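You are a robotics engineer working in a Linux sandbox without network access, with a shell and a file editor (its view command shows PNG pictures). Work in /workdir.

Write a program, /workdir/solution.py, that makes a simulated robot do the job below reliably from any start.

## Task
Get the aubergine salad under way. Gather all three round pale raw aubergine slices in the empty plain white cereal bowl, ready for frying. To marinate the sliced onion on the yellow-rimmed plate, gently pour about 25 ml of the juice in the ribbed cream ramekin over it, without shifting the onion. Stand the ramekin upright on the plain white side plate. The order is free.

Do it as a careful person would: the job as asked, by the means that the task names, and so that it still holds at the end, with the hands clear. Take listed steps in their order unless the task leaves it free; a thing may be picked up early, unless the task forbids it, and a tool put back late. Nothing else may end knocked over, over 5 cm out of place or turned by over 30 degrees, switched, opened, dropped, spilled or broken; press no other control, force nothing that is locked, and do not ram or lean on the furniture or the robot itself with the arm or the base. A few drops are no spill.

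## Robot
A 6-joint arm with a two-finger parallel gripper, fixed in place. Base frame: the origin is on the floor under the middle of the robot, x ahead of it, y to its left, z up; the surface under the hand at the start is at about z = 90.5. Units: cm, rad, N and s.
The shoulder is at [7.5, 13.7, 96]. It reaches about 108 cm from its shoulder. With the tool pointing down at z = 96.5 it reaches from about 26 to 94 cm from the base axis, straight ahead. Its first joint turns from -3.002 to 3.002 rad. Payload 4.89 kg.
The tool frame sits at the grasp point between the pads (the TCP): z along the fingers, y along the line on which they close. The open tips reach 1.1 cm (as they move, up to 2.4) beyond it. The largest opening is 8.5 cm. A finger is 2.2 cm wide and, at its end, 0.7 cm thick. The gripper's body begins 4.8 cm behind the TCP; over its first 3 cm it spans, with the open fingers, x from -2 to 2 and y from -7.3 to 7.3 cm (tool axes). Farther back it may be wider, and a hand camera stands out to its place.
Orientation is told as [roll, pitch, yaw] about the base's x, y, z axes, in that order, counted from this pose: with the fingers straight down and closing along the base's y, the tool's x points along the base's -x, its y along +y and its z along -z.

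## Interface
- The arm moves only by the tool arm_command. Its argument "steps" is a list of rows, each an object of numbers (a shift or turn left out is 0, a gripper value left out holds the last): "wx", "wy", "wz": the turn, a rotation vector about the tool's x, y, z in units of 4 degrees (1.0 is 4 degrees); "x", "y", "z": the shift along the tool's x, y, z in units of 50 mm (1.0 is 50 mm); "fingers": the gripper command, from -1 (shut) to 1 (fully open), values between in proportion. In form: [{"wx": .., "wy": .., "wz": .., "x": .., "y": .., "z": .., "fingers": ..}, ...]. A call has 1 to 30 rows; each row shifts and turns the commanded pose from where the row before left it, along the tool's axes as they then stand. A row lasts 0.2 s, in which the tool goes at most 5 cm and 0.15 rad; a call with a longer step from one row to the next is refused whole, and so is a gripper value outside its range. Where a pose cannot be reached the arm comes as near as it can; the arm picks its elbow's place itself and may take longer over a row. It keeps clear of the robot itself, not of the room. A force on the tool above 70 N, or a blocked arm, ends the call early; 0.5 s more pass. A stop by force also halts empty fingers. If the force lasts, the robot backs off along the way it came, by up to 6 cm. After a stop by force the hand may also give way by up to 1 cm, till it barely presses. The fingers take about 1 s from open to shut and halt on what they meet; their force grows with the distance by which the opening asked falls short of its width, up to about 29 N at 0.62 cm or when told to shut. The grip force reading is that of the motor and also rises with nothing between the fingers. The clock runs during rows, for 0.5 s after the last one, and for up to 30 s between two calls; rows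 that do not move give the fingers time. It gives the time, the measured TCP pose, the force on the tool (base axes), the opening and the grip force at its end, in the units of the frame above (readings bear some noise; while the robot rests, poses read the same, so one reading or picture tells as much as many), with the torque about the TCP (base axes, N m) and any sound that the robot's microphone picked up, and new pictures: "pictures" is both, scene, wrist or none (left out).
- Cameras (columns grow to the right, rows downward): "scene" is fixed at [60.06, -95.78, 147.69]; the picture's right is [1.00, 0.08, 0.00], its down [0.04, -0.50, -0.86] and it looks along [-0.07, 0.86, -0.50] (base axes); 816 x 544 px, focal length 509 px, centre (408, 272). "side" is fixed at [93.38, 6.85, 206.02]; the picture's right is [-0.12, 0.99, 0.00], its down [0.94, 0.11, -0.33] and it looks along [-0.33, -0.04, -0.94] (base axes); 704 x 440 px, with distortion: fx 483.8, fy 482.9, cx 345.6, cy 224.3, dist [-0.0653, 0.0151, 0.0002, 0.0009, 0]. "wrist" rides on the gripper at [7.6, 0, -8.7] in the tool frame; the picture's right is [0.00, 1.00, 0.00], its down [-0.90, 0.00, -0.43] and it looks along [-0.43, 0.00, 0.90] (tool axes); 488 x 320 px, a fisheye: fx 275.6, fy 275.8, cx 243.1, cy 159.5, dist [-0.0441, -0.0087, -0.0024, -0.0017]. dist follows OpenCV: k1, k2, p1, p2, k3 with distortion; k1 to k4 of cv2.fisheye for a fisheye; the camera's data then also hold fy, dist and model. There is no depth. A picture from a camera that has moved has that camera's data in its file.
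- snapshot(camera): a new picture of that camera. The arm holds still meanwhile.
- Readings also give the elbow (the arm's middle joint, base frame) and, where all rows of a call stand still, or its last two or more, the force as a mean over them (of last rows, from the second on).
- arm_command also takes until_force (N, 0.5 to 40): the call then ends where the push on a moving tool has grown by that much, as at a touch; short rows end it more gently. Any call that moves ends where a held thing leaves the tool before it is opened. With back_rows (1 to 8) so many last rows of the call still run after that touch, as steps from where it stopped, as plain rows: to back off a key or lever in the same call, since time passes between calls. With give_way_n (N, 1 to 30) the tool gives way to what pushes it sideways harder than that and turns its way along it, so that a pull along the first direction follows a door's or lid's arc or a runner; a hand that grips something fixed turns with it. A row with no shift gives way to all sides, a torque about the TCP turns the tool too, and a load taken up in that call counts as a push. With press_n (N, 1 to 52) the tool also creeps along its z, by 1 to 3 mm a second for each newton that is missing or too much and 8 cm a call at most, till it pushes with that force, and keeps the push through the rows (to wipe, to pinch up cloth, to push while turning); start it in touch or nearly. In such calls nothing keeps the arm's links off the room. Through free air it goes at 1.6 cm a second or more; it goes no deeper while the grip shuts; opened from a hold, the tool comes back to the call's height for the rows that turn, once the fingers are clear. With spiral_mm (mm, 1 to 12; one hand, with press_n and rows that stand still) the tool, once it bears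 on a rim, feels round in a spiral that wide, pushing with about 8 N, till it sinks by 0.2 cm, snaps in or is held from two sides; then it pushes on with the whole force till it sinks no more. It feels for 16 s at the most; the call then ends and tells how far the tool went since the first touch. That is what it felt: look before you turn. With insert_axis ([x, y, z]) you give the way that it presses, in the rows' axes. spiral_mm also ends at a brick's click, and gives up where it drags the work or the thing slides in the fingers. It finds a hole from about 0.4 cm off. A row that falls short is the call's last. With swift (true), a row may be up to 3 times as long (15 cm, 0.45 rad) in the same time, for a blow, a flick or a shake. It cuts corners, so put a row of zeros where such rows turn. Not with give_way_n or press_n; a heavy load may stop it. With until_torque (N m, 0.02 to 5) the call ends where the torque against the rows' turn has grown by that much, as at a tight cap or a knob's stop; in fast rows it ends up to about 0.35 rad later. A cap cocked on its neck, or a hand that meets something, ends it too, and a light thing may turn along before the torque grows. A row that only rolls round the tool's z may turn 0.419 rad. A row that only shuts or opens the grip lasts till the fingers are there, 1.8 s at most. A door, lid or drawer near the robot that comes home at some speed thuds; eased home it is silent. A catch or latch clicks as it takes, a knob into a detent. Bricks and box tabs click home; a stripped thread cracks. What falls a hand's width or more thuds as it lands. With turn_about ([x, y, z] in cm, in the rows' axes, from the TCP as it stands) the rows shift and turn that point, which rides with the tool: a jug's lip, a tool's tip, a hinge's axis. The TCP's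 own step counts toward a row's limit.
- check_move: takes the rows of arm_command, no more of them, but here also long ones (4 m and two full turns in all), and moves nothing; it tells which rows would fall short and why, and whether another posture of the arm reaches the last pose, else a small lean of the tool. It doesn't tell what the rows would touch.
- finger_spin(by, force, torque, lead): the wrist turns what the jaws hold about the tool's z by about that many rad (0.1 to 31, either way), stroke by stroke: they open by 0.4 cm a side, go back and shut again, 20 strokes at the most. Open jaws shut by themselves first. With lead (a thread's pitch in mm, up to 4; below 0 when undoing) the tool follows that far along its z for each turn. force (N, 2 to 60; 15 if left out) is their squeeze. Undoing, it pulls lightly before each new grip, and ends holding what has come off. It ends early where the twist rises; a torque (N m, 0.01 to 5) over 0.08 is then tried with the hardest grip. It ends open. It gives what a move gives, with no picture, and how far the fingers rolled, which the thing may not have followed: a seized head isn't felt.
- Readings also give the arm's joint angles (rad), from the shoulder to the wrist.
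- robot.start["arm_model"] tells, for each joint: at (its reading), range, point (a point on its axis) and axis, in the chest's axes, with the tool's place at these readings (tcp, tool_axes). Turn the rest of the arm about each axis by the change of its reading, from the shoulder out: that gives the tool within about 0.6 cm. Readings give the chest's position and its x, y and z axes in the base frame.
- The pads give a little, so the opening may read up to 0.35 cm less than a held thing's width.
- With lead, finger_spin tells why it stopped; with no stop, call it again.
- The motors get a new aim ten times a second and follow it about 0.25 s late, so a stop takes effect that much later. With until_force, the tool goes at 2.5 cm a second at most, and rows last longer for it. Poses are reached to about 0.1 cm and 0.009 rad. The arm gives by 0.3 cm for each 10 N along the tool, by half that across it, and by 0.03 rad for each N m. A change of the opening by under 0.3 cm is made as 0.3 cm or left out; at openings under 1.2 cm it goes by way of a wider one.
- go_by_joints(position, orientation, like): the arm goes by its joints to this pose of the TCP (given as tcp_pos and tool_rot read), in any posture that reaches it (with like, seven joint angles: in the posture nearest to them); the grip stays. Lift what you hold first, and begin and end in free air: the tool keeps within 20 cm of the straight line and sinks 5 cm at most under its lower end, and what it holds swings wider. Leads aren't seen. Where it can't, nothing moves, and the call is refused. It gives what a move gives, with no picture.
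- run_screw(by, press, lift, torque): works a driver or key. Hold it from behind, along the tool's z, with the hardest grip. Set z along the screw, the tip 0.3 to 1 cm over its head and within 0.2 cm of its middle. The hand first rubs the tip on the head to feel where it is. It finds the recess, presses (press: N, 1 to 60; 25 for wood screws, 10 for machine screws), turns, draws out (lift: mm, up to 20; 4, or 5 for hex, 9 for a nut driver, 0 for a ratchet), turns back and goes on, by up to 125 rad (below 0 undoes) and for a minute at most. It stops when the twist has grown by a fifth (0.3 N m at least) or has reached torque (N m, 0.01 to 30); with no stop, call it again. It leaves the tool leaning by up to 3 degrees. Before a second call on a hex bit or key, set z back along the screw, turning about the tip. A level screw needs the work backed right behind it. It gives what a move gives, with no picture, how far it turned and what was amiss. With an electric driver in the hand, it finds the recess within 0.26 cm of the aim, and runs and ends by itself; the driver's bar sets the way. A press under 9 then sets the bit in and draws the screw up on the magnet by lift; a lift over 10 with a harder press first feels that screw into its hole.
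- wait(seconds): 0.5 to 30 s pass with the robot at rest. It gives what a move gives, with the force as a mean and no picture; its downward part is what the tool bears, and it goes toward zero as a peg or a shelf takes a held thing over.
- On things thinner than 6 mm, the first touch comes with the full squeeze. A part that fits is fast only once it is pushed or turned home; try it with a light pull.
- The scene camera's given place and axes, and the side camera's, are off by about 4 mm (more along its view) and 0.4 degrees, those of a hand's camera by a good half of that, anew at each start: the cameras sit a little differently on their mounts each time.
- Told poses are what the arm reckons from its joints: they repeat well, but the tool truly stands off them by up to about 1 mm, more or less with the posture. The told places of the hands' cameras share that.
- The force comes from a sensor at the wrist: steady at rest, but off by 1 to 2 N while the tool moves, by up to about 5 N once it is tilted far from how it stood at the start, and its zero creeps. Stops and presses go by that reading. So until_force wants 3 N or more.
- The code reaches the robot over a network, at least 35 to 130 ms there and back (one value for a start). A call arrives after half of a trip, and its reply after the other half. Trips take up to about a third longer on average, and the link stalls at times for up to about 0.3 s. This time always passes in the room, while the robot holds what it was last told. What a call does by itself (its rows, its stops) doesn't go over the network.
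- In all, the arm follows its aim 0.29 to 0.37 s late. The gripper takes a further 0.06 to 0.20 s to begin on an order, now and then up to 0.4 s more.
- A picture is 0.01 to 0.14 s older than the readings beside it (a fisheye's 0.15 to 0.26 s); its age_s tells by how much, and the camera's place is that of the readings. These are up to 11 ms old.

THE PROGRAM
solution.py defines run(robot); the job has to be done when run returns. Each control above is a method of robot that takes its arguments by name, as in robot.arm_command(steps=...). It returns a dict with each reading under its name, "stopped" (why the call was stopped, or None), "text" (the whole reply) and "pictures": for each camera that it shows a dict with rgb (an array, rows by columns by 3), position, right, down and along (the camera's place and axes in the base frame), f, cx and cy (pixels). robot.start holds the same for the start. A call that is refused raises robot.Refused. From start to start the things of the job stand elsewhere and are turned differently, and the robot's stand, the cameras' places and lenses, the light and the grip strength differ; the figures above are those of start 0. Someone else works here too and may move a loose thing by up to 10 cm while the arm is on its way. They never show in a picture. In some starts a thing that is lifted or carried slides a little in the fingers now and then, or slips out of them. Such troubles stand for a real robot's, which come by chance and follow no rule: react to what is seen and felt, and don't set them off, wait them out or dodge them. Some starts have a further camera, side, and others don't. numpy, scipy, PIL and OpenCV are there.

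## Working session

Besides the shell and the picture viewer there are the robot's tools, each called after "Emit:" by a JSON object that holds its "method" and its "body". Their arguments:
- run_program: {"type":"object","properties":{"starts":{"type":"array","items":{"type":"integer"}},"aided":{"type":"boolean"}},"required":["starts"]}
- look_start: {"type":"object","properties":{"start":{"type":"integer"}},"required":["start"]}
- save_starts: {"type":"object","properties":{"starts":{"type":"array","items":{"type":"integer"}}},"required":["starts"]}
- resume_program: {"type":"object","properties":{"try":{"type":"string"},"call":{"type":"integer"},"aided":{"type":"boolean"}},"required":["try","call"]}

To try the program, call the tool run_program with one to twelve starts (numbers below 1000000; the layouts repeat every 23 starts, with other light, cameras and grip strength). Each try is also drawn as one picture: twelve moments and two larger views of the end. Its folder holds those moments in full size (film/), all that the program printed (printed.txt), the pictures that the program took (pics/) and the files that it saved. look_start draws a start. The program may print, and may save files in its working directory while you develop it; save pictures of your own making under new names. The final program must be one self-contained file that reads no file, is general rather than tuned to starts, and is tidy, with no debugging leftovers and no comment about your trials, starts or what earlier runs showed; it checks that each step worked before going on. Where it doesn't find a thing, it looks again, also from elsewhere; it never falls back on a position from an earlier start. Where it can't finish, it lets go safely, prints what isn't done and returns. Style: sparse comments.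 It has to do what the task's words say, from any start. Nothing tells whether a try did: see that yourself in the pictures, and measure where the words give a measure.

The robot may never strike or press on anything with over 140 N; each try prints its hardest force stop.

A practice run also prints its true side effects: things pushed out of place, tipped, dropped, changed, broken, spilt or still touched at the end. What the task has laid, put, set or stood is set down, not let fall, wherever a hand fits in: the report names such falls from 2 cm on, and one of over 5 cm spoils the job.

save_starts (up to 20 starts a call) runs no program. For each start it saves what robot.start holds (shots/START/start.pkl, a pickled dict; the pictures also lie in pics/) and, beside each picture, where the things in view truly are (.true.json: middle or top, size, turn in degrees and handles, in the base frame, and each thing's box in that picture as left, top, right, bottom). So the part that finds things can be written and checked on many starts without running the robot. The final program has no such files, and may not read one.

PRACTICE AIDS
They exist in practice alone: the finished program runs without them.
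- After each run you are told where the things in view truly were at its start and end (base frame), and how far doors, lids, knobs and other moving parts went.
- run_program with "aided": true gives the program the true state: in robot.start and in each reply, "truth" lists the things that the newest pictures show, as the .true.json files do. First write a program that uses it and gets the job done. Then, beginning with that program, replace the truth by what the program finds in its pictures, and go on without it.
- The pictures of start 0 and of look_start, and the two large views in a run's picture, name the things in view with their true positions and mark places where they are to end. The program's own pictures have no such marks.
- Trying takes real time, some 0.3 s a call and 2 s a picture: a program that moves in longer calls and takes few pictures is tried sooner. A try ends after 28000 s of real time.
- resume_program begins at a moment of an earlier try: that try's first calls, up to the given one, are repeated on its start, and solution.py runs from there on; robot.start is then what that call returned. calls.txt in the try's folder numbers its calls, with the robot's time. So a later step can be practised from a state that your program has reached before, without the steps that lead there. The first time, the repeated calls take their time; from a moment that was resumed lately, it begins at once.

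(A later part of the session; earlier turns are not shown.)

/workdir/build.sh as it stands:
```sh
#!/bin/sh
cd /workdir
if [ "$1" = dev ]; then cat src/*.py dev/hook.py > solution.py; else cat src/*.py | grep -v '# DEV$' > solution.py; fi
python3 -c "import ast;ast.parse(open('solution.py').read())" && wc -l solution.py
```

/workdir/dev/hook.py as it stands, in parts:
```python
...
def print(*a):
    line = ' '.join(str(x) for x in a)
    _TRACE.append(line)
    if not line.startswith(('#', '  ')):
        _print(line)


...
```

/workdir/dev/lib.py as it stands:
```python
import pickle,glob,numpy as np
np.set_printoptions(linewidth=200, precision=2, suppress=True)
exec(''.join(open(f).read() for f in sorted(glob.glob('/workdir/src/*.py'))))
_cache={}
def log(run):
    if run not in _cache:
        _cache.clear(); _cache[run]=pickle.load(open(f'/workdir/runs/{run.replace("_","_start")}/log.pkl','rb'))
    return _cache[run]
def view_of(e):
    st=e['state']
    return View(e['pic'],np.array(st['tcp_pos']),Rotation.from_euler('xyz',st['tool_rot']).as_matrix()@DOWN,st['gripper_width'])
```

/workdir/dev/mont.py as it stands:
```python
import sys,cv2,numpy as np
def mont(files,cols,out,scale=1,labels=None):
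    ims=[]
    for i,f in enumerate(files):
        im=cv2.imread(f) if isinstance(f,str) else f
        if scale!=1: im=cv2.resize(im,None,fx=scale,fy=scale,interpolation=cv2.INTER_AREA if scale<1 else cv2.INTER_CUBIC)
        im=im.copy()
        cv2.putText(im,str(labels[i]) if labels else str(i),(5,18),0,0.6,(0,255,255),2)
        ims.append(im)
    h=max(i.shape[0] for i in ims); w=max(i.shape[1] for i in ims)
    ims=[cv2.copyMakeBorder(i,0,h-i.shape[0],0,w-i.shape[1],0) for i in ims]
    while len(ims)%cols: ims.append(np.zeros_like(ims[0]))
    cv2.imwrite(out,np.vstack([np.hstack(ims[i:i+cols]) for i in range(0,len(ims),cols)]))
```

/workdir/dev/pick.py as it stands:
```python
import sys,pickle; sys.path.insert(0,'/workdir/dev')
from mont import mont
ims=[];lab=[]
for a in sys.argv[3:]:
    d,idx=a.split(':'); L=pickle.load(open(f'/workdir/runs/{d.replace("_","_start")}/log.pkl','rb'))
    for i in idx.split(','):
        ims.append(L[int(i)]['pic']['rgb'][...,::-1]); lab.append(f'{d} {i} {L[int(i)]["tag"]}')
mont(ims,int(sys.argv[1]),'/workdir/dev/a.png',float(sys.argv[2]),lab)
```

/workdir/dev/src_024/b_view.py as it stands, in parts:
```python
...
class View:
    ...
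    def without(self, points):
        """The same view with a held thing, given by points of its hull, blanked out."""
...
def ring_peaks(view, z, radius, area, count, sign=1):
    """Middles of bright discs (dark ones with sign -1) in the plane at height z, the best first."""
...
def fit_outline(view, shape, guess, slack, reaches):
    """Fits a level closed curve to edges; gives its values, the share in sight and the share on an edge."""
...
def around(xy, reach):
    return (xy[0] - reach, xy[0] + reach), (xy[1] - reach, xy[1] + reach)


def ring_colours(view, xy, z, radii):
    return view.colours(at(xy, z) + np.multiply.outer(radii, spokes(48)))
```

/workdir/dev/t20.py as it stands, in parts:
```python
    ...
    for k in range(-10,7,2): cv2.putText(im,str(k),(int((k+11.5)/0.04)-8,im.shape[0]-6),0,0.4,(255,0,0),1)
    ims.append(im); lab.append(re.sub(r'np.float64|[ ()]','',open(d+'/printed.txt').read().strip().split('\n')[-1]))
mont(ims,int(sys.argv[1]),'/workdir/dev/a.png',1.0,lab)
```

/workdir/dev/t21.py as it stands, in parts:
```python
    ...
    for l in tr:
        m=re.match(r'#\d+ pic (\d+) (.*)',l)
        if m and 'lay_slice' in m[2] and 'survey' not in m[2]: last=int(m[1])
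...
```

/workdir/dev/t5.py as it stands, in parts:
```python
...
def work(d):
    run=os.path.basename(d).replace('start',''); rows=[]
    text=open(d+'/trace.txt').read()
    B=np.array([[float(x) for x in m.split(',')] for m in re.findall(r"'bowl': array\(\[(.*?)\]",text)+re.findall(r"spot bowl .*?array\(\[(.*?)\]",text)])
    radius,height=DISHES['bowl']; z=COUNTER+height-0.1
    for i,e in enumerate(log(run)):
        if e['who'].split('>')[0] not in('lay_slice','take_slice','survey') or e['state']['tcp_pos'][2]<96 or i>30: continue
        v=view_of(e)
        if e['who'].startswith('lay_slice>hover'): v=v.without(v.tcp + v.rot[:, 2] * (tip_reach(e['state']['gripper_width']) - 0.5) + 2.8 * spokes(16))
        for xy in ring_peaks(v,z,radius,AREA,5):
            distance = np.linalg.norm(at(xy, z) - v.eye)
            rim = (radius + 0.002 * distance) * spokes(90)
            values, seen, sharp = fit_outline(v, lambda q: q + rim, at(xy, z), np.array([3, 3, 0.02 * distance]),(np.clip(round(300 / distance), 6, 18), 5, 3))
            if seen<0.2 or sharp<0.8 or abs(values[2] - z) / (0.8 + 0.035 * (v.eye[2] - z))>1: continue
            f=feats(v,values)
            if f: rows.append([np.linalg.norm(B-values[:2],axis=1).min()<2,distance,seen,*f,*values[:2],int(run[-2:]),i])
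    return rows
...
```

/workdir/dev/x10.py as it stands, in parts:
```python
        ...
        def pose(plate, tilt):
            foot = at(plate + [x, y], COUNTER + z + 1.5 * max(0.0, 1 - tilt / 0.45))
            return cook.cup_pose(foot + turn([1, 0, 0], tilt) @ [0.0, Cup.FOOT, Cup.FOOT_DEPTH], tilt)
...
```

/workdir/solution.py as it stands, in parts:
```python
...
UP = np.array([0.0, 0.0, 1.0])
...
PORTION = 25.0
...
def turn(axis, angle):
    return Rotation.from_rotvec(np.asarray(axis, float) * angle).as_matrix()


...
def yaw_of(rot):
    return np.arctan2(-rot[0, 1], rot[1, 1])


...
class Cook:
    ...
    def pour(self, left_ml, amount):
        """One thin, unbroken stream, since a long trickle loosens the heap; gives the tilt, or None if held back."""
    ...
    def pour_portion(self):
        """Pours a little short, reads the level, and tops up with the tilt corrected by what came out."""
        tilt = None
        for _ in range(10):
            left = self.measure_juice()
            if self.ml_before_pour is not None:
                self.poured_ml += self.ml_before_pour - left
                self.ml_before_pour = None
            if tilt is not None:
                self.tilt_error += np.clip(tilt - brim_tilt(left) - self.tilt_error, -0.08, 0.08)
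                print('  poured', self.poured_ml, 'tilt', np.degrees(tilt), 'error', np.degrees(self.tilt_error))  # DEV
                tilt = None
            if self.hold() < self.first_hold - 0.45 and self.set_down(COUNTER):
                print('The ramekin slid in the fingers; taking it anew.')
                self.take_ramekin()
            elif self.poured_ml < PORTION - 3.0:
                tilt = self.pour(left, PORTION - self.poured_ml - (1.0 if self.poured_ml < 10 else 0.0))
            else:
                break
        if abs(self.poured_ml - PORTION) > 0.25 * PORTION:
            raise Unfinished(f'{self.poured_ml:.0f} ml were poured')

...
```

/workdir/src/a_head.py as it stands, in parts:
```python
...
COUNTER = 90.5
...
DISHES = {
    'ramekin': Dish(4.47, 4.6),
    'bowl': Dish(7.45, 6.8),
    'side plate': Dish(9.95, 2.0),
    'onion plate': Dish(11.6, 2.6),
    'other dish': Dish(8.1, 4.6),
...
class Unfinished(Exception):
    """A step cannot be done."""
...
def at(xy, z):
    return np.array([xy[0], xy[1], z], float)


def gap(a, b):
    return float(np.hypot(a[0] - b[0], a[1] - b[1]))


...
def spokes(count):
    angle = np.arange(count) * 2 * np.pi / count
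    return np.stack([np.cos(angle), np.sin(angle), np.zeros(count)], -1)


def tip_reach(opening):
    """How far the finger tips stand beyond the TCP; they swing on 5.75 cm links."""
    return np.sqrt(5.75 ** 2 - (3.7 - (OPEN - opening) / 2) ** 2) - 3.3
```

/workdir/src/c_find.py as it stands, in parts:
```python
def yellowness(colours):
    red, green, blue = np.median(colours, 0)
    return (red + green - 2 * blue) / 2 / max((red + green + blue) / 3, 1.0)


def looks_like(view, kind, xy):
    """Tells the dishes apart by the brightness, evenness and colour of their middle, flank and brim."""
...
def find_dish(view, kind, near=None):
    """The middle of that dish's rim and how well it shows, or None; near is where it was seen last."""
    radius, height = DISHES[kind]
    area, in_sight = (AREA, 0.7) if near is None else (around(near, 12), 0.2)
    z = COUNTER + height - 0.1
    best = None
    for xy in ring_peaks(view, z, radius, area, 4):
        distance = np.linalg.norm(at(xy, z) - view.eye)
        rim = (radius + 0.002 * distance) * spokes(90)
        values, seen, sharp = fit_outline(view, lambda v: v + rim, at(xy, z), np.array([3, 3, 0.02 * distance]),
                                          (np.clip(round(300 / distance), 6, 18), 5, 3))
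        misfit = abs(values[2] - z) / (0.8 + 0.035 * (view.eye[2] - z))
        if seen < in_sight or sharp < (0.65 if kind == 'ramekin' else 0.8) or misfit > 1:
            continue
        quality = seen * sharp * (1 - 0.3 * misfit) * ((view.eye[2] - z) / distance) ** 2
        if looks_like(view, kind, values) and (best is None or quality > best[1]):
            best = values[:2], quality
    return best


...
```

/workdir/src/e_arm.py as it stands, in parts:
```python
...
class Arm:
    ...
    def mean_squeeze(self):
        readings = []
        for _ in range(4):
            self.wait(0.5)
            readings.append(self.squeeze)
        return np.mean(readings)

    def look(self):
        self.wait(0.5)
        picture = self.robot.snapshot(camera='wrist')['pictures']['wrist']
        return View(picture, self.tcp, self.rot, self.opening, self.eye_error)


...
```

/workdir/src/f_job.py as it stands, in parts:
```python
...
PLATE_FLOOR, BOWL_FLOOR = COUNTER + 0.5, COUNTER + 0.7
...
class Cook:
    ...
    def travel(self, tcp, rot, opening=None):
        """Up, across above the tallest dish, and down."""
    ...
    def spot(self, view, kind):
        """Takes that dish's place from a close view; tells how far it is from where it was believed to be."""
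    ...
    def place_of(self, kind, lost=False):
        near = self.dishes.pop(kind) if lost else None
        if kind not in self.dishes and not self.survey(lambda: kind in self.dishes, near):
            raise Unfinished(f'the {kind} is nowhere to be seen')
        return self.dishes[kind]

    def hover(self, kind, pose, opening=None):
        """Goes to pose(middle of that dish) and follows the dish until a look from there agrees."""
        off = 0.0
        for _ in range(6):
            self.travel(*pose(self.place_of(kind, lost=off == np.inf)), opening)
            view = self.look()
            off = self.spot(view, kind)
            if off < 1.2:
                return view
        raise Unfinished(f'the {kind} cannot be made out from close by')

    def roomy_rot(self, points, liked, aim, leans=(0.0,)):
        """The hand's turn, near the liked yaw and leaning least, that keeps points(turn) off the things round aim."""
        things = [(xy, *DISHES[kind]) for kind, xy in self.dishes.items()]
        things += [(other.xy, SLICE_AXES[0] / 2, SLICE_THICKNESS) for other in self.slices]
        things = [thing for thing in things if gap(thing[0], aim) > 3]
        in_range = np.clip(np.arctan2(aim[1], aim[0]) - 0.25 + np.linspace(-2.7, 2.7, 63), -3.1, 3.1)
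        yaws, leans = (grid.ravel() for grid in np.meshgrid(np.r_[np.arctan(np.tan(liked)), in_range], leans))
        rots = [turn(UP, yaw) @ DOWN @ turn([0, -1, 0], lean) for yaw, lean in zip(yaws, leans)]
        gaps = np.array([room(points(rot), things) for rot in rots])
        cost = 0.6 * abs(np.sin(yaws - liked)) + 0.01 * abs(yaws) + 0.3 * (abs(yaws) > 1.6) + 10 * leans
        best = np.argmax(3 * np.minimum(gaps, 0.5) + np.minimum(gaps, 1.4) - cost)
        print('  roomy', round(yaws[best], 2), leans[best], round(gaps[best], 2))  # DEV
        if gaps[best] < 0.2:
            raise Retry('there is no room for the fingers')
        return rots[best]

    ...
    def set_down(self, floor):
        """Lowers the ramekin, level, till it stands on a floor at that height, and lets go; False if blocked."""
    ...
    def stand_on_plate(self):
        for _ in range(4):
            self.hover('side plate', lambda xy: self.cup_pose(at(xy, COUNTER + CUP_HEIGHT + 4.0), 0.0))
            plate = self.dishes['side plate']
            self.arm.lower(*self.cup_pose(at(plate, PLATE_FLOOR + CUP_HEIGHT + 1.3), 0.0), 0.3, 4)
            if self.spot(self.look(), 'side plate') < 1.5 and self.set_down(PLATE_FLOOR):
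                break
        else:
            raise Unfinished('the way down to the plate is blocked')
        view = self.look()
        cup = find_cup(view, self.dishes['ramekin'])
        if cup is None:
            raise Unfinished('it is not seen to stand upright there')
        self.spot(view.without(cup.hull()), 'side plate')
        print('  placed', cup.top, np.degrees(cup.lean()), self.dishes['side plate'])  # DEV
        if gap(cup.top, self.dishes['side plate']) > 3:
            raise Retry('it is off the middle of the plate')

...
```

```bash
cd /workdir; python3 dev/pick.py 3 1.2 033_291357:10,11,12,13,15,16; grep -n "let_go" runs/033_start291357/trace.txt | cut -c1-170; python3 - <<'EOF'
import pickle
L=pickle.load(open('/workdir/runs/033_start291357/log.pkl','rb'))
for i in (10,11,12):
    print([(t['name'][:8],t['centre'],t.get('yaw'),t.get('tilt')) for t in L[i]['truth'] if 'auberg' in t['name']])
EOF
```

```text
117:#163 t376.8 let_go>travel n6 p[44.23, 33.82, 100.99] r[0.002, 0.002, 1.566] F[-0.2, 0.5, -0.3] w4.61 g0.6  
118:#164 t378.9 let_go>travel n7 p[44.21, 33.95, 94.93] r[0.003, 0.003, 1.566] F[0.1, 0.5, 0.0] w4.61 g0.5  
119:#165 t381.8 let_go n11 p[44.21, 33.93, 92.96] r[0.002, 0.003, 1.566] F[0.6, 0.2, 0.0] w4.61 g0.3  
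120:#166 t383.5 let_go>back_off n3 p[44.21, 33.93, 92.96] r[0.002, 0.003, 1.566] F[0.6, 0.5, 0.1] w5.08 g0.0  
121:#167 t385.8 let_go>back_off n8 p[44.2, 33.94, 103.58] r[0.002, 0.002, 1.566] F[0.9, -0.7, -0.8] w5.08 g0.1  
[('raw aube', [44.7, 45.0, 91.6], 134.0, 0), ('raw aube', [44.2, 36.0, 91.3], 132.0, 180), ('raw aube', [45.5, 35.2, 90.8], 72.0, 0), ('fried au', [74.4, 29.8, 93.2], -106.0, 54), ('fried au', [74.8, 31.5, 93.3], -52.0, 33), ('fried au', [74.0, 26.6, 92.3], -44.0, 27), ('fried au', [75.4, 30.4, 93.3], -119.0, 51), ('fried au', [75.0, 28.7, 93.0], 167.0, 19), ('fried au', [74.0, 25.3, 92.0], -73.0, 33), ('fried au', [74.7, 25.5, 93.4], -90.0, 15), ('fried au', [75.6, 27.2, 91.9], 107.0, 17), ('fried au', [75.1, 23.9, 92.5], -46.0, 64)]
[('raw aube', [44.7, 45.0, 91.6], 134.0, 0), ('raw aube', [44.2, 36.0, 91.3], 132.0, 180), ('raw aube', [45.5, 35.2, 90.8], 72.0, 0), ('fried au', [74.4, 29.8, 93.2], -106.0, 54), ('fried au', [74.8, 31.5, 93.3], -52.0, 33), ('fried au', [74.0, 26.6, 92.3], -44.0, 27), ('fried au', [75.4, 30.4, 93.3], -119.0, 51), ('fried au', [75.0, 28.7, 93.0], 167.0, 19), ('fried au', [74.0, 25.3, 92.0], -73.0, 33), ('fried au', [74.7, 25.5, 93.4], -90.0, 15), ('fried au', [75.6, 27.2, 91.9], 107.0, 17), ('fried au', [75.1, 23.9, 92.5], -46.0, 64)]
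[('raw aube', [44.7, 45.0, 91.6], 134.0, 0), ('raw aube', [44.7, 44.7, 99.6], 130.0, 168), ('raw aube', [44.5, 35.3, 90.8], 71.0, 0), ('fried au', [74.8, 31.5, 93.3], -52.0, 33), ('fried au', [74.4, 29.8, 93.2], -106.0, 54), ('fried au', [75.4, 30.4, 93.3], -119.0, 51), ('fried au', [75.0, 28.7, 93.0], 167.0, 19), ('fried au', [74.0, 26.6, 92.3], -44.0, 27), ('fried au', [74.0, 25.3, 92.0], -73.0, 33), ('fried au', [76.9, 29.2, 93.6], -13.0, 11), ('fried au', [74.7, 25.5, 93.4], -90.0, 15)]
```

View /workdir/dev/a.png

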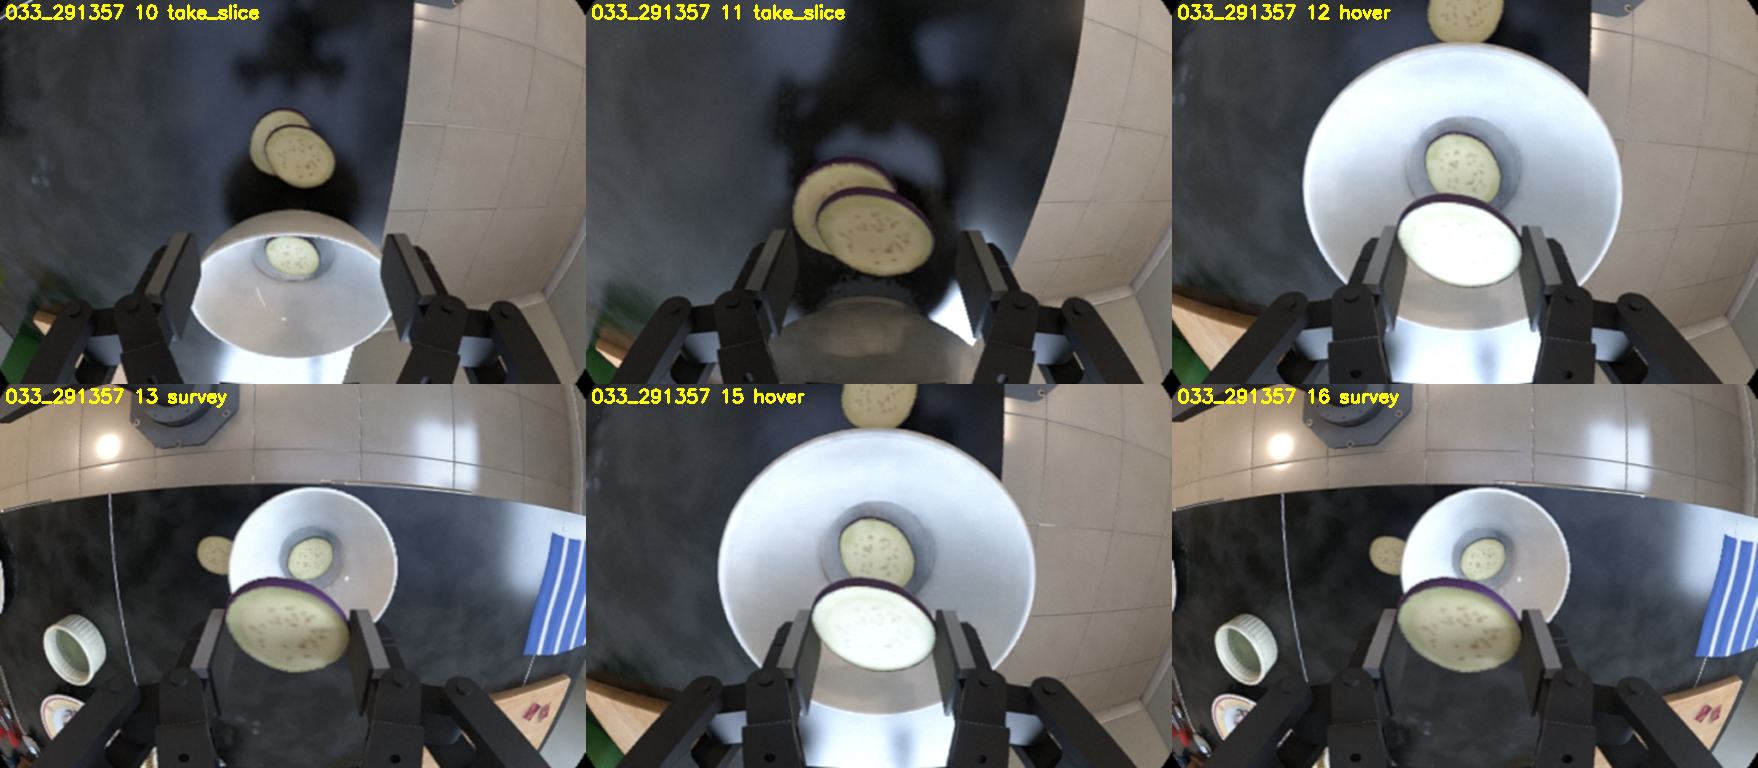

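```bash
cd /workdir/dev; cat > t23.py <<'EOF'
from lib import *
import sys,re
def feats(view,kind,xy):
    radius, height = DISHES[kind]
    middle, flank, brim, rim = (ring_colours(view, xy, COUNTER + height, np.linspace(a, b, 5) * radius) for a, b in ((0, 0.45), (0.5, 0.7), (0.78, 0.88), (0.92, 0.96)))
    if min(len(flank), len(brim), len(rim)) < 20: return [np.nan]*6
    white = max(np.percentile(part.mean(1), 85) for part in (flank, brim, rim))
    light=lambda p: np.median(p.mean(1))/white
    even=lambda p: np.percentile(p.mean(1),15)/np.percentile(p.mean(1),85)
    return np.array([light(flank),even(flank),yellowness(flank),light(brim),even(brim),yellowness(brim)])
def diag(view,kind,near):
    radius, height = DISHES[kind]; z = COUNTER + height - 0.1; out=[]
    for xy in ring_peaks(view, z, radius, around(near,12), 4):
        distance = np.linalg.norm(at(xy, z) - view.eye)
        rim = (radius + 0.002 * distance) * spokes(90)
        values, seen, sharp = fit_outline(view, lambda v: v + rim, at(xy, z), np.array([3, 3, 0.02 * distance]), (np.clip(round(300 / distance), 6, 18), 5, 3))
        misfit = abs(values[2] - z) / (0.8 + 0.035 * (view.eye[2] - z))
        out.append((values,round(seen,2),round(sharp,2),round(misfit,2),round(distance),feats(view,kind,values),looks_like(view,kind,values)))
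    return out
def held(view): return view.without(view.tcp + view.rot[:, 2] * (tip_reach(view.opening) - 0.5) + 2.8 * spokes(16))
if __name__=='__main__':
    L=log('033_291357')
    for i in (10,12,13,15):
        v=view_of(L[i]); v=held(v) if i>10 else v
        for o in diag(v,'bowl',np.array([44.6,45.1]))[:2]: print(i,*o)
EOF
python3 t23.py; grep -h "spot .* None" ../runs/02[3-6]_*/trace.txt | awk '{print $2,$3}' | sed 's/\[.*//' | sort | uniq -c;  grep -h "spot " ../runs/02[3-6]_*/trace.txt | awk '{print $2}' | sort | uniq -c
```

```text
10 [44.72 42.98 98.29] 0.59 0.32 0.84 23 [ 0.88  0.83 -0.02  0.83  0.68  0.03] True
10 [44.72 42.98 98.29] 0.59 0.32 0.84 23 [ 0.88  0.83 -0.02  0.82  0.68  0.03] True
12 [44.77 44.96 97.37] 0.77 0.77 0.14 15 [ 0.74  0.68 -0.08  0.85  0.66 -0.09] True
12 [34.9  42.15 97.2 ] 0.0 0.0 0.0 17 [0.81 0.75 0.09 0.81 0.77 0.1 ] True
13 [44.61 45.05 97.33] 0.61 0.98 0.07 29 [ 0.67  0.69 -0.02  0.68  0.66 -0.06] True
13 [29.54 52.99 97.23] 0.61 0.29 0.01 30 [ 0.64  0.62 -0.02  0.68  0.61 -0.04] True
15 [44.77 44.98 97.37] 0.77 0.75 0.13 15 [ 0.73  0.68 -0.1   0.84  0.65 -0.1 ] True
15 [34.9  42.15 97.2 ] 0.0 0.0 0.0 17 [0.82 0.75 0.09 0.81 0.76 0.1 ] True
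     16 bowl 
      3 onion plate
      3 other dish
      4 ramekin 
      2 side plate
    241 bowl
    209 onion
     13 other
     69 ramekin
     75 side
      8 spot
```

```bash
cd /workdir/dev; cat > t24.py <<'EOF'
from t23 import *
from multiprocessing import Pool
def one(d):
    L=pickle.load(open(d,'rb')); tr=open(d.replace('log.pkl','trace.txt')).read().split('\n'); rows=[]
    for l in tr:
        m=re.match(r'#\d+ pic (\d+) (.*)',l)
        if m: last=int(m[1]); who=m[2]
        m=re.match(r'  spot (bowl|side plate|onion plate) \[(.*?)\] (.*)',l)
        if m and (m[1]=='bowl' or m[3]=='None' ):
            v=view_of(L[last]); near=np.array([float(x) for x in m[2].split()])
            if 'lay_slice>hover' in who: v=held(v)
            o=diag(v,m[1],near)
            o=[(gap(k[0],near),)+k for k in o]
            rows.append((d.split('/')[-2],last,who,m[1],m[3]=='None',o))
    return rows
if __name__=='__main__':
    rows=sum(Pool(4).map(one,sorted(glob.glob('/workdir/runs/02[3-6]_*/log.pkl'))),[])
    pickle.dump(rows,open('spots.pkl','wb'))
    S=[];W=[]
    for run,i,who,kind,none,o in rows:
        best=max(o,key=lambda k:k[2]*k[3]) if o else None
        if none: print(run,i,who[:34],kind,*(np.round(best[0],1),*best[2:6],best[7]) if best else '')
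        elif 'hover' in who: S.append(best[3])
        W+=[(k[3],k[2],k[0],run,i) for k in o if gap(k[1],best[1])>1 and k[2]>0.2 and k[4]<1 and k[7]]
    print(np.round(np.sort(S)[:30],2),len(S)); print([(w[0],w[1],round(w[2],1),w[3],w[4]) for w in sorted(W)[::-1][:12]])
EOF
nproc; time python3 t24.py | sed 's/np.float64//g'
```

```text
2
023_start41 3 take_slice>look>look side plate 0.2 0.31 1.0 0.09 23 False
023_start42 3 take_slice>look>look bowl 2.0 0.34 0.58 0.05 25 True
023_start42 11 take_slice>look>look onion plate 0.1 0.17 1.0 0.14 32 True
023_start44 7 take_slice>look>look bowl 4.3 0.81 0.36 5.4 25 True
023_start47 13 lay_slice>hover>look>look bowl 0.2 0.76 1.0 0.09 15 True
023_start47 17 lay_slice>hover>look>look bowl 0.1 0.77 1.0 0.07 15 True
023_start47 21 lay_slice>hover>look>look bowl 0.1 0.77 1.0 0.07 15 True
023_start47 25 lay_slice>hover>look>look bowl 0.1 0.77 1.0 0.07 15 True
023_start47 29 lay_slice>hover>look>look bowl 0.1 0.77 0.99 0.06 15 True
023_start47 33 lay_slice>hover>look>look bowl 0.1 0.77 1.0 0.08 15 True
023_start48 5 lay_slice>hover>look>look bowl 18.5 0.52 0.32 0.39 23 True
024_start53 7 take_slice>look>look bowl 24.3 0.26 0.52 2.22 31 False
024_start54 3 take_slice>look>look bowl 6.7 0.23 0.76 2.15 28 True
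024_start55 7 take_slice>look>look bowl 1.9 0.43 0.67 1.01 22 True
024_start55 11 take_slice>look>look bowl 2.0 0.44 0.57 3.44 27 True
024_start61 7 take_slice>look>look bowl 1.7 0.3 0.85 1.36 22 True
026_start64 3 take_slice>look>look side plate 0.4 0.28 1.0 0.48 24 False
026_start65 3 take_slice>look>look onion plate 0.1 0.19 1.0 0.05 32 True
026_start65 6 take_slice>look>look onion plate 0.2 0.19 1.0 0.03 36 True
026_start65 10 take_slice>look>look bowl 2.0 0.38 0.53 0.03 25 True
026_start67 3 take_slice>look>look bowl 4.6 0.82 0.36 5.67 25 True
[0.84 0.87 0.87 0.87 0.87 0.87 0.88 0.89 0.9  0.9  0.9  0.93 0.93 0.93 0.93 0.93 0.96 0.96 0.96 0.96 0.97 0.97 0.97 0.99 0.99 0.99 0.99 0.99 0.99 0.99] 108
[((0.67), (0.27), 3.3, '023_start51', 3), ((0.56), (0.48), 19.9, '023_start43', 13), ((0.55), (0.32), 20.7, '024_start53', 6), ((0.49), (0.54), 15.3, '026_start72', 5), ((0.46), (0.41), 24.3, '026_start68', 10), ((0.46), (0.41), 24.3, '023_start45', 9), ((0.46), (0.39), 20.3, '023_start43', 12), ((0.46), (0.31), 19.8, '024_start58', 16), ((0.45), (0.34), 15.3, '026_start1001', 9), ((0.45), (0.32), 9.3, '023_start43', 30), ((0.45), (0.24), 16.2, '023_start40', 10), ((0.44), (0.28), 20.4, '026_start66', 15)]
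real	0m16.061s
user	0m29.324s
sys	0m1.471s
```

```bash
cd /workdir/dev; python3 - <<'EOF'
import re,glob,numpy as np
for f in sorted(glob.glob('/workdir/runs/02[3-6]_*/trace.txt')):
    for l in open(f):
        m=re.match(r'#\d+ pic (\d+) (.*)',l)
        if m: last=int(m[1]); who=m[2]
        m=re.match(r'  spot (.*?) \[(.*?)\] \(array\(\[(.*?)\]\), np.float64\((.*?)\)',l)
        if m:
            a=np.array([float(x) for x in m[2].split()]); b=np.array([float(x) for x in m[3].split(',')])
            if np.hypot(*(a-b))>0.6: print(f.split('/')[-2],last,who[:30],m[1],round(np.hypot(*(a-b)),1),m[4][:4])
EOF
```

```text
023_start41 7 take_slice>look>look other dish 1.0 0.23
023_start43 14 take_slice>look>look other dish 0.6 0.10
023_start46 5 lay_slice>hover>look>look bowl 6.4 0.39
024_start53 3 take_slice>look>look other dish 0.6 0.23
024_start55 15 take_slice>look>look onion plate 0.6 0.13
024_start55 23 pour_portion>pour>hover>look>l onion plate 0.7 0.37
024_start57 7 take_slice>look>look other dish 1.2 0.08
024_start57 11 take_slice>look>look bowl 0.7 0.12
024_start57 13 lay_slice>hover>look>look bowl 1.1 0.54
026_start64 9 lay_slice>hover>look>look bowl 0.6 0.48
026_start65 14 take_slice>look>look other dish 0.7 0.07
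026_start66 6 lay_slice>hover>look>look bowl 0.6 0.53
```

```bash
cd /workdir; cat > dev/ed.py <<'EOF'
def sub(f,a,b):
    s=open(f).read(); assert s.count(a)==1,(f,a,s.count(a)); open(f,'w').write(s.replace(a,b))
def between(f,a,b,new):
    s=open(f).read(); i=s.index(a); j=s.index(b,i); open(f,'w').write(s[:i]+new+s[j:])
H,B,C,D,E,F=('/workdir/src/%s.py'%n for n in('a_head','b_view','c_find','d_cup','e_arm','f_job'))
EOF
cd dev; python3 - <<'EOF'
from ed import *
sub(C,'''        if seen < in_sight or sharp < (0.65 if kind == 'ramekin' else 0.8) or misfit > 1:
''','''        lenient = kind == 'ramekin' or (near is not None and seen > 0.6)
        if seen < in_sight or sharp < (0.65 if lenient else 0.8) or misfit > 1:
''')
between(F,'    def hover(','    def roomy_rot','''    def hover(self, kind, pose, opening=None):
        """Goes to pose(middle of that dish) and follows the dish until a look from there, or two from afar, agree."""
        lost, place = False, None
        for _ in range(6):
            before, place = place, self.place_of(kind, lost)
            unmoved = lost and gap(place, before) < 0.8
            self.travel(*pose(place), opening)
            off = self.spot(self.look(), kind)
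            lost = off == np.inf
            if off < 1.2 or (lost and unmoved):
                return
        raise Unfinished(f'the {kind} cannot be made out')

''')
sub(F,'''        for _ in range(4):
            self.hover('side plate',''','''        for attempt in range(4):
            self.hover('side plate',''')
sub(F,'''            if self.spot(self.look(), 'side plate') < 1.5 and self.set_down(PLATE_FLOOR):
''','''            off = self.spot(self.look(), 'side plate')
            if (off < 1.5 or (attempt and off == np.inf)) and self.set_down(PLATE_FLOOR):
''')
EOF
cd ..; ./build.sh dev
```

```text
1084 solution.py
```

Emit:
{"method": "resume_program", "body": {"try": "027_start291357", "call": 77, "aided": true}}

```text
start 291357: the program ran to its end; ended at 590 s after 295 calls; force stops 0; side effects: none; picture: runs/034_start291357/film.png
truly, at the start (base frame, cm): raw aubergine slice middle [43.9, 17.3, 90.8], turned 135.0 degrees; cereal bowl middle [44.7, 45.0, 93.9], turned 9.0 degrees; raw aubergine slice middle [42.7, 7.1, 90.8], turned -145.0 degrees; raw aubergine slice middle [51.6, 30.8, 90.8], turned 55.0 degrees; ramekin middle [56.9, 13.3, 92.8], turned -121.0 degrees; yellow-rimmed plate middle [77.8, 7.8, 91.8], turned -90.0 degrees; side plate middle [45.3, -11.1, 91.5], turned 175.0 degrees; onion heart middle [72.2, 5.1, 92.0], turned -48.0 degrees; inner onion layer middle [72.5, 5.1, 92.0], turned -48.0 degrees; outer onion layer middle [73.6, 3.0, 91.5], turned 126.0 degrees; middle onion layer middle [72.7, 5.1, 91.9], turned -48.0 degrees; outer onion layer middle [73.0, 5.2, 91.9], turned -48.0 degrees; outer onion layer middle [72.0, 6.7, 91.5], turned -35.0 degrees; onion sliver middle [72.0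, 8.0, 91.7], turned 69.0 degrees; inner onion layer middle [75.5, 3.7, 92.1], turned 41.0 degrees; middle onion layer middle [75.4, 4.0, 92.1], turned 41.0 degrees
truly, at the end (base frame, cm): raw aubergine slice middle [44.7, 45.0, 91.6], turned 134.0 degrees; cereal bowl middle [44.7, 45.0, 93.9], turned 10.0 degrees; raw aubergine slice middle [44.8, 44.5, 92.1], turned 129.0 degrees; raw aubergine slice middle [44.8, 45.1, 92.7], turned 72.0 degrees; ramekin middle [45.3, -11.0, 93.4], turned -125.0 degrees; yellow-rimmed plate middle [77.8, 7.8, 91.8], turned -90.0 degrees; side plate middle [45.3, -11.1, 91.5], turned 175.0 degrees; tongs middle [78.7, -27.6, 92.0], turned -2.0 degrees; teaspoon middle [75.0, -21.5, 91.2], turned 3.0 degrees
truly, parts that move: top drawer slides from 0 (shut) to 475 (open) mm: 0 at the start, 0 to 0 on the way, 0 at the end
Not done: the slices are not all in the bowl (only 2 of them were laid in).
2 slices laid in the bowl, 24.2 ml of juice poured.
```

```bash
cd /workdir/dev; python3 - <<'EOF'
from ed import *
sub(F,'''            elif self.poured_ml < PORTION - 3.0:
                tilt = self.pour(left, PORTION - self.poured_ml - (1.0 if self.poured_ml < 10 else 0.0))
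''','''            elif self.poured_ml < PORTION - 3.5:
                tilt = self.pour(left, PORTION - 1.0 - self.poured_ml)
''')
EOF
cat > x13.py <<'EOF'


_roomy = Cook.roomy_rot


def roomy_rot(self, points, liked, aim, leans=(0.0,)):
    if len(leans) == 1:
        return _roomy(self, points, liked, aim)
    lean = (0.28, 0.21, 0.28)[self.gathered % 3]
    rot = _roomy(self, points, liked, aim, (lean,))
    yaw = yaw_of(rot)
    if self.gathered == 2 and abs(yaw) > 0.7 and abs(yaw) < 1.7:
        rot = turn(UP, np.pi) @ rot
    return rot


Cook.roomy_rot = roomy_rot
EOF
cd ..; cat src/*.py dev/hook.py dev/x13.py > solution.py
```

```text
(no output)
```

Emit:
{"method": "run_program", "body": {"starts": [0,1,2,3,4,5], "aided": true}}

```text
start 0: the program ran to its end; ended at 339 s after 215 calls; force stops 0; side effects: none; picture: runs/035_start0/film.png
truly, at the start (base frame, cm): raw aubergine slice middle [46.2, 21.0, 90.8], turned 56.0 degrees; cereal bowl middle [52.8, 42.7, 93.9], turned -66.0 degrees; raw aubergine slice middle [64.9, 11.7, 90.8], turned -143.0 degrees; raw aubergine slice middle [46.7, 6.7, 90.8], turned -112.0 degrees; ramekin middle [58.5, 21.8, 92.8], turned 179.0 degrees; yellow-rimmed plate middle [82.8, 2.8, 91.8], turned -90.0 degrees; side plate middle [54.1, -40.0, 91.5], turned 138.0 degrees
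truly, at the end (base frame, cm): raw aubergine slice middle [52.8, 42.6, 91.6], turned 56.0 degrees; cereal bowl middle [52.8, 42.7, 93.9], turned -66.0 degrees; raw aubergine slice middle [52.7, 42.6, 92.7], turned -105.0 degrees; raw aubergine slice middle [52.9, 42.9, 92.1], turned -108.0 degrees; ramekin middle [54.2, -40.1, 93.4], turned 180.0 degrees; yellow-rimmed plate middle [82.8, 2.8, 91.8], turned -90.0 degrees; side plate middle [54.1, -40.0, 91.5], turned 138.0 degrees
truly, parts that move: top drawer slides from 0 (shut) to 475 (open) mm: 0 at the start, 0 to 0 on the way, 0 at the end
A slice: it slipped out of the fingers; looking again.
3 slices laid in the bowl, 24.0 ml of juice poured.

start 1: the program ran to its end; ended at 734 s after 482 calls; force stops 0; side effects: none; picture: runs/035_start1/film.png
truly, at the start (base frame, cm): raw aubergine slice middle [54.2, 20.2, 90.8], turned -61.0 degrees; cereal bowl middle [62.0, 41.8, 93.9], turned -75.0 degrees; raw aubergine slice middle [43.9, 29.5, 90.8], turned 87.0 degrees; raw aubergine slice middle [39.6, 15.6, 90.8], turned 34.0 degrees; ramekin middle [43.1, 4.1, 92.8], turned 27.0 degrees; yellow-rimmed plate middle [77.8, 2.8, 91.8], turned -90.0 degrees; side plate middle [49.7, -24.1, 91.5], turned 100.0 degrees; onion sliver middle [72.0, 3.0, 91.7], turned 69.0 degrees; inner onion layer middle [72.5, 0.1, 92.0], turned -48.0 degrees; middle onion layer middle [72.7, 0.1, 91.9], turned -48.0 degrees; outer onion layer middle [72.0, 1.7, 91.5], turned -35.0 degrees; outer onion layer middle [73.1, 3.9, 92.0], turned 100.0 degrees; outer onion layer middle [73.0, 0.2, 91.9], turned -48.0 degrees; outer onion layer middle [73.6, -2.0, 91.5], turned 126.0 degrees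; red onion piece middle [74.3, 5.5, 92.1], turned -123.0 degrees; onion heart middle [75.9, 2.5, 92.8], turned -64.0 degrees
truly, at the end (base frame, cm): raw aubergine slice middle [62.2, 41.8, 91.6], turned -62.0 degrees; cereal bowl middle [62.0, 41.8, 93.9], turned -75.0 degrees; raw aubergine slice middle [62.2, 41.7, 92.7], turned 115.0 degrees; raw aubergine slice middle [62.0, 41.8, 92.1], turned 33.0 degrees; ramekin middle [49.6, -24.2, 93.4], turned 25.0 degrees; yellow-rimmed plate middle [77.8, 2.8, 91.8], turned -90.0 degrees; side plate middle [49.7, -24.1, 91.5], turned 100.0 degrees; teaspoon middle [75.0, -26.5, 91.2], turned 3.0 degrees; tongs middle [78.7, -32.6, 92.0], turned -2.0 degrees
truly, parts that move: top drawer slides from 0 (shut) to 475 (open) mm: 0 at the start, 0 to 0 on the way, 0 at the end
A slice: it is not where it was; looking again.
A slice: it slipped out of the fingers; looking again.
A slice: it slipped out of the fingers; looking again.
A slice: it is not where it was; looking again.
A slice: it is not where it was; looking again.
The ramekin slid in the fingers; taking it anew.
The ramekin slid in the fingers; taking it anew.
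3 slices laid in the bowl, 25.0 ml of juice poured.

start 2: the program ran to its end; ended at 274 s after 173 calls; force stops 0; side effects: none; picture: runs/035_start2/film.png
truly, at the start (base frame, cm): raw aubergine slice middle [47.7, 7.6, 90.8], turned 119.0 degrees; cereal bowl middle [48.1, 57.0, 93.9], turned 175.0 degrees; raw aubergine slice middle [55.8, 11.5, 90.8], turned -129.0 degrees; raw aubergine slice middle [44.9, 32.0, 90.8], turned -30.0 degrees; ramekin middle [63.3, -6.8, 92.8], turned -105.0 degrees; yellow-rimmed plate middle [82.8, 2.8, 91.8], turned -90.0 degrees; side plate middle [53.8, -28.6, 91.5], turned 113.0 degrees; inner onion layer middle [77.5, 0.1, 92.0], turned -48.0 degrees; outer onion layer middle [78.1, 3.9, 92.0], turned 100.0 degrees; outer onion layer middle [77.0, 1.7, 91.5], turned -35.0 degrees; middle onion layer middle [77.7, 0.1, 91.9], turned -48.0 degrees; outer onion layer middle [78.0, 0.2, 91.9], turned -48.0 degrees; outer onion layer middle [78.6, -2.0, 91.5], turned 126.0 degrees; red onion piece middle [79.3, 5.5, 92.1], turned -123.0 degrees; inner onion layer middle [79.9, 6.8, 92.1], turned -47.0 degrees; outer onion layer middle [80.4, -0.7, 92.1], turned 41.0 degrees
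truly, at the end (base frame, cm): raw aubergine slice middle [48.2, 57.3, 92.7], turned 98.0 degrees; cereal bowl middle [48.1, 57.0, 93.9], turned 175.0 degrees; raw aubergine slice middle [48.4, 57.3, 92.1], turned -130.0 degrees; raw aubergine slice middle [48.2, 56.9, 91.6], turned -30.0 degrees; ramekin middle [53.7, -28.6, 93.4], turned -105.0 degrees; yellow-rimmed plate middle [82.8, 2.8, 91.8], turned -90.0 degrees; side plate middle [53.8, -28.6, 91.5], turned 113.0 degrees
truly, parts that move: top drawer slides from 0 (shut) to 475 (open) mm: 0 at the start, 0 to 0 on the way, 0 at the end; second drawer slides from 0 (shut) to 475 (open) mm: 0 at the start, 0 to 0 on the way, 0 at the end
The ramekin slid in the fingers; taking it anew.
3 slices laid in the bowl, 23.4 ml of juice poured.

start 3: the program ran to its end; ended at 314 s after 203 calls; force stops 0; side effects: none; picture: runs/035_start3/film.png
truly, at the start (base frame, cm): raw aubergine slice middle [39.6, 28.0, 90.8], turned 49.0 degrees; cereal bowl middle [57.9, 41.4, 93.9], turned -72.0 degrees; raw aubergine slice middle [58.1, 4.4, 90.8], turned 160.0 degrees; raw aubergine slice middle [42.8, 16.9, 90.8], turned 163.0 degrees; ramekin middle [45.0, 0.4, 92.8], turned 151.0 degrees; yellow-rimmed plate middle [77.8, 2.8, 91.8], turned -90.0 degrees; side plate middle [49.2, -35.6, 91.5], turned 8.0 degrees
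truly, at the end (base frame, cm): raw aubergine slice middle [57.8, 41.2, 92.1], turned 48.0 degrees; cereal bowl middle [57.9, 41.4, 93.9], turned -72.0 degrees; raw aubergine slice middle [57.7, 41.4, 91.6], turned 158.0 degrees; raw aubergine slice middle [57.7, 41.3, 92.7], turned 163.0 degrees; ramekin middle [49.2, -35.7, 93.4], turned 159.0 degrees; yellow-rimmed plate middle [77.8, 2.8, 91.8], turned -90.0 degrees; side plate middle [49.2, -35.6, 91.5], turned 8.0 degrees; teaspoon middle [75.0, -26.5, 91.2], turned 3.0 degrees; tongs middle [78.6, -32.6, 92.0], turned -2.0 degrees
truly, parts that move: top drawer slides from 0 (shut) to 475 (open) mm: 0 at the start, 0 to 0 on the way, 0 at the end
The ramekin slid in the fingers; taking it anew.
The ramekin slid in the fingers; taking it anew.
3 slices laid in the bowl, 27.3 ml of juice poured.

start 4: the program ran to its end; ended at 1673 s after 1122 calls; force stops 0; side effects: brinjal was pushed out of place; brinjal strip was pushed out of place; brinjal strip was pushed out of place; brinjal strip was pushed out of place; picture: runs/035_start4/film.png
truly, at the start (base frame, cm): raw aubergine slice middle [60.6, 12.9, 90.8], turned -79.0 degrees; cereal bowl middle [58.7, 35.8, 93.9], turned 4.0 degrees; raw aubergine slice middle [44.4, 6.0, 90.8], turned 2.0 degrees; raw aubergine slice middle [62.5, 21.8, 90.8], turned 124.0 degrees; ramekin middle [55.4, 2.2, 92.8], turned -38.0 degrees; yellow-rimmed plate middle [82.8, 2.8, 91.8], turned -90.0 degrees; side plate middle [49.8, -33.0, 91.5], turned -94.0 degrees; teaspoon middle [80.0, -26.5, 91.2], turned 3.0 degrees; tongs middle [83.7, -32.6, 92.0], turned -2.0 degrees
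truly, at the end (base frame, cm): raw aubergine slice middle [58.6, 35.1, 92.1], turned -79.0 degrees; cereal bowl middle [58.7, 35.8, 93.9], turned 4.0 degrees; raw aubergine slice middle [59.1, 35.8, 91.6], turned 3.0 degrees; raw aubergine slice middle [59.2, 35.9, 92.7], turned 113.0 degrees; ramekin middle [49.7, -33.2, 93.4], turned -35.0 degrees; yellow-rimmed plate middle [82.8, 2.8, 91.8], turned -90.0 degrees; side plate middle [49.8, -33.0, 91.5], turned -94.0 degrees
A slice: it is not where it was; looking again.
A slice: it slipped out of the fingers; looking again.
A slice: it slipped out of the fingers; looking again.
A slice: it slipped out of the fingers; looking again.
A slice: it slipped out of the fingers; looking again.
A slice: something is in the way of the fingers; looking again.
A slice: it slipped out of the fingers; looking again.
A slice: it slipped out of the fingers; looking again.
A slice: it slipped out of the fingers; looking again.
A slice: it slipped out of the fingers; looking again.
3 slices laid in the bowl, 25.8 ml of juice poured.

start 5: the program ran to its end; ended at 1379 s after 972 calls; force stops 0; side effects: none; picture: runs/035_start5/film.png
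truly, at the start (base frame, cm): raw aubergine slice middle [62.9, 24.1, 90.8], turned -105.0 degrees; cereal bowl middle [55.7, 46.8, 93.9], turned -86.0 degrees; raw aubergine slice middle [51.5, 28.6, 90.8], turned 65.0 degrees; raw aubergine slice middle [51.3, 13.1, 90.8], turned -41.0 degrees; ramekin middle [57.3, -0.1, 92.8], turned 116.0 degrees; yellow-rimmed plate middle [82.8, 2.8, 91.8], turned -90.0 degrees; side plate middle [52.8, -36.8, 91.5], turned -74.0 degrees
truly, at the end (base frame, cm): raw aubergine slice middle [62.8, 24.2, 90.8], turned -104.0 degrees; cereal bowl middle [55.7, 46.8, 93.9], turned -86.0 degrees; raw aubergine slice middle [55.5, 47.0, 92.1], turned 68.0 degrees; raw aubergine slice middle [56.1, 46.7, 91.6], turned -44.0 degrees; ramekin middle [52.7, -36.8, 93.4], turned 113.0 degrees; yellow-rimmed plate middle [82.8, 2.8, 91.8], turned -90.0 degrees; side plate middle [52.8, -36.8, 91.5], turned -74.0 degrees
A slice: it is not where it was; looking again.
A slice: it slipped out of the fingers; looking again.
A slice: it slipped out of the fingers; looking again.
A slice: it slipped out of the fingers; looking again.
A slice: it slipped out of the fingers; looking again.
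A slice: it slipped out of the fingers; looking again.
A slice: it is not where it was; looking again.
A slice: it slipped out of the fingers; looking again.
A slice: it slipped out of the fingers; looking again.
3 slices laid in the bowl, 23.4 ml of juice poured.
```

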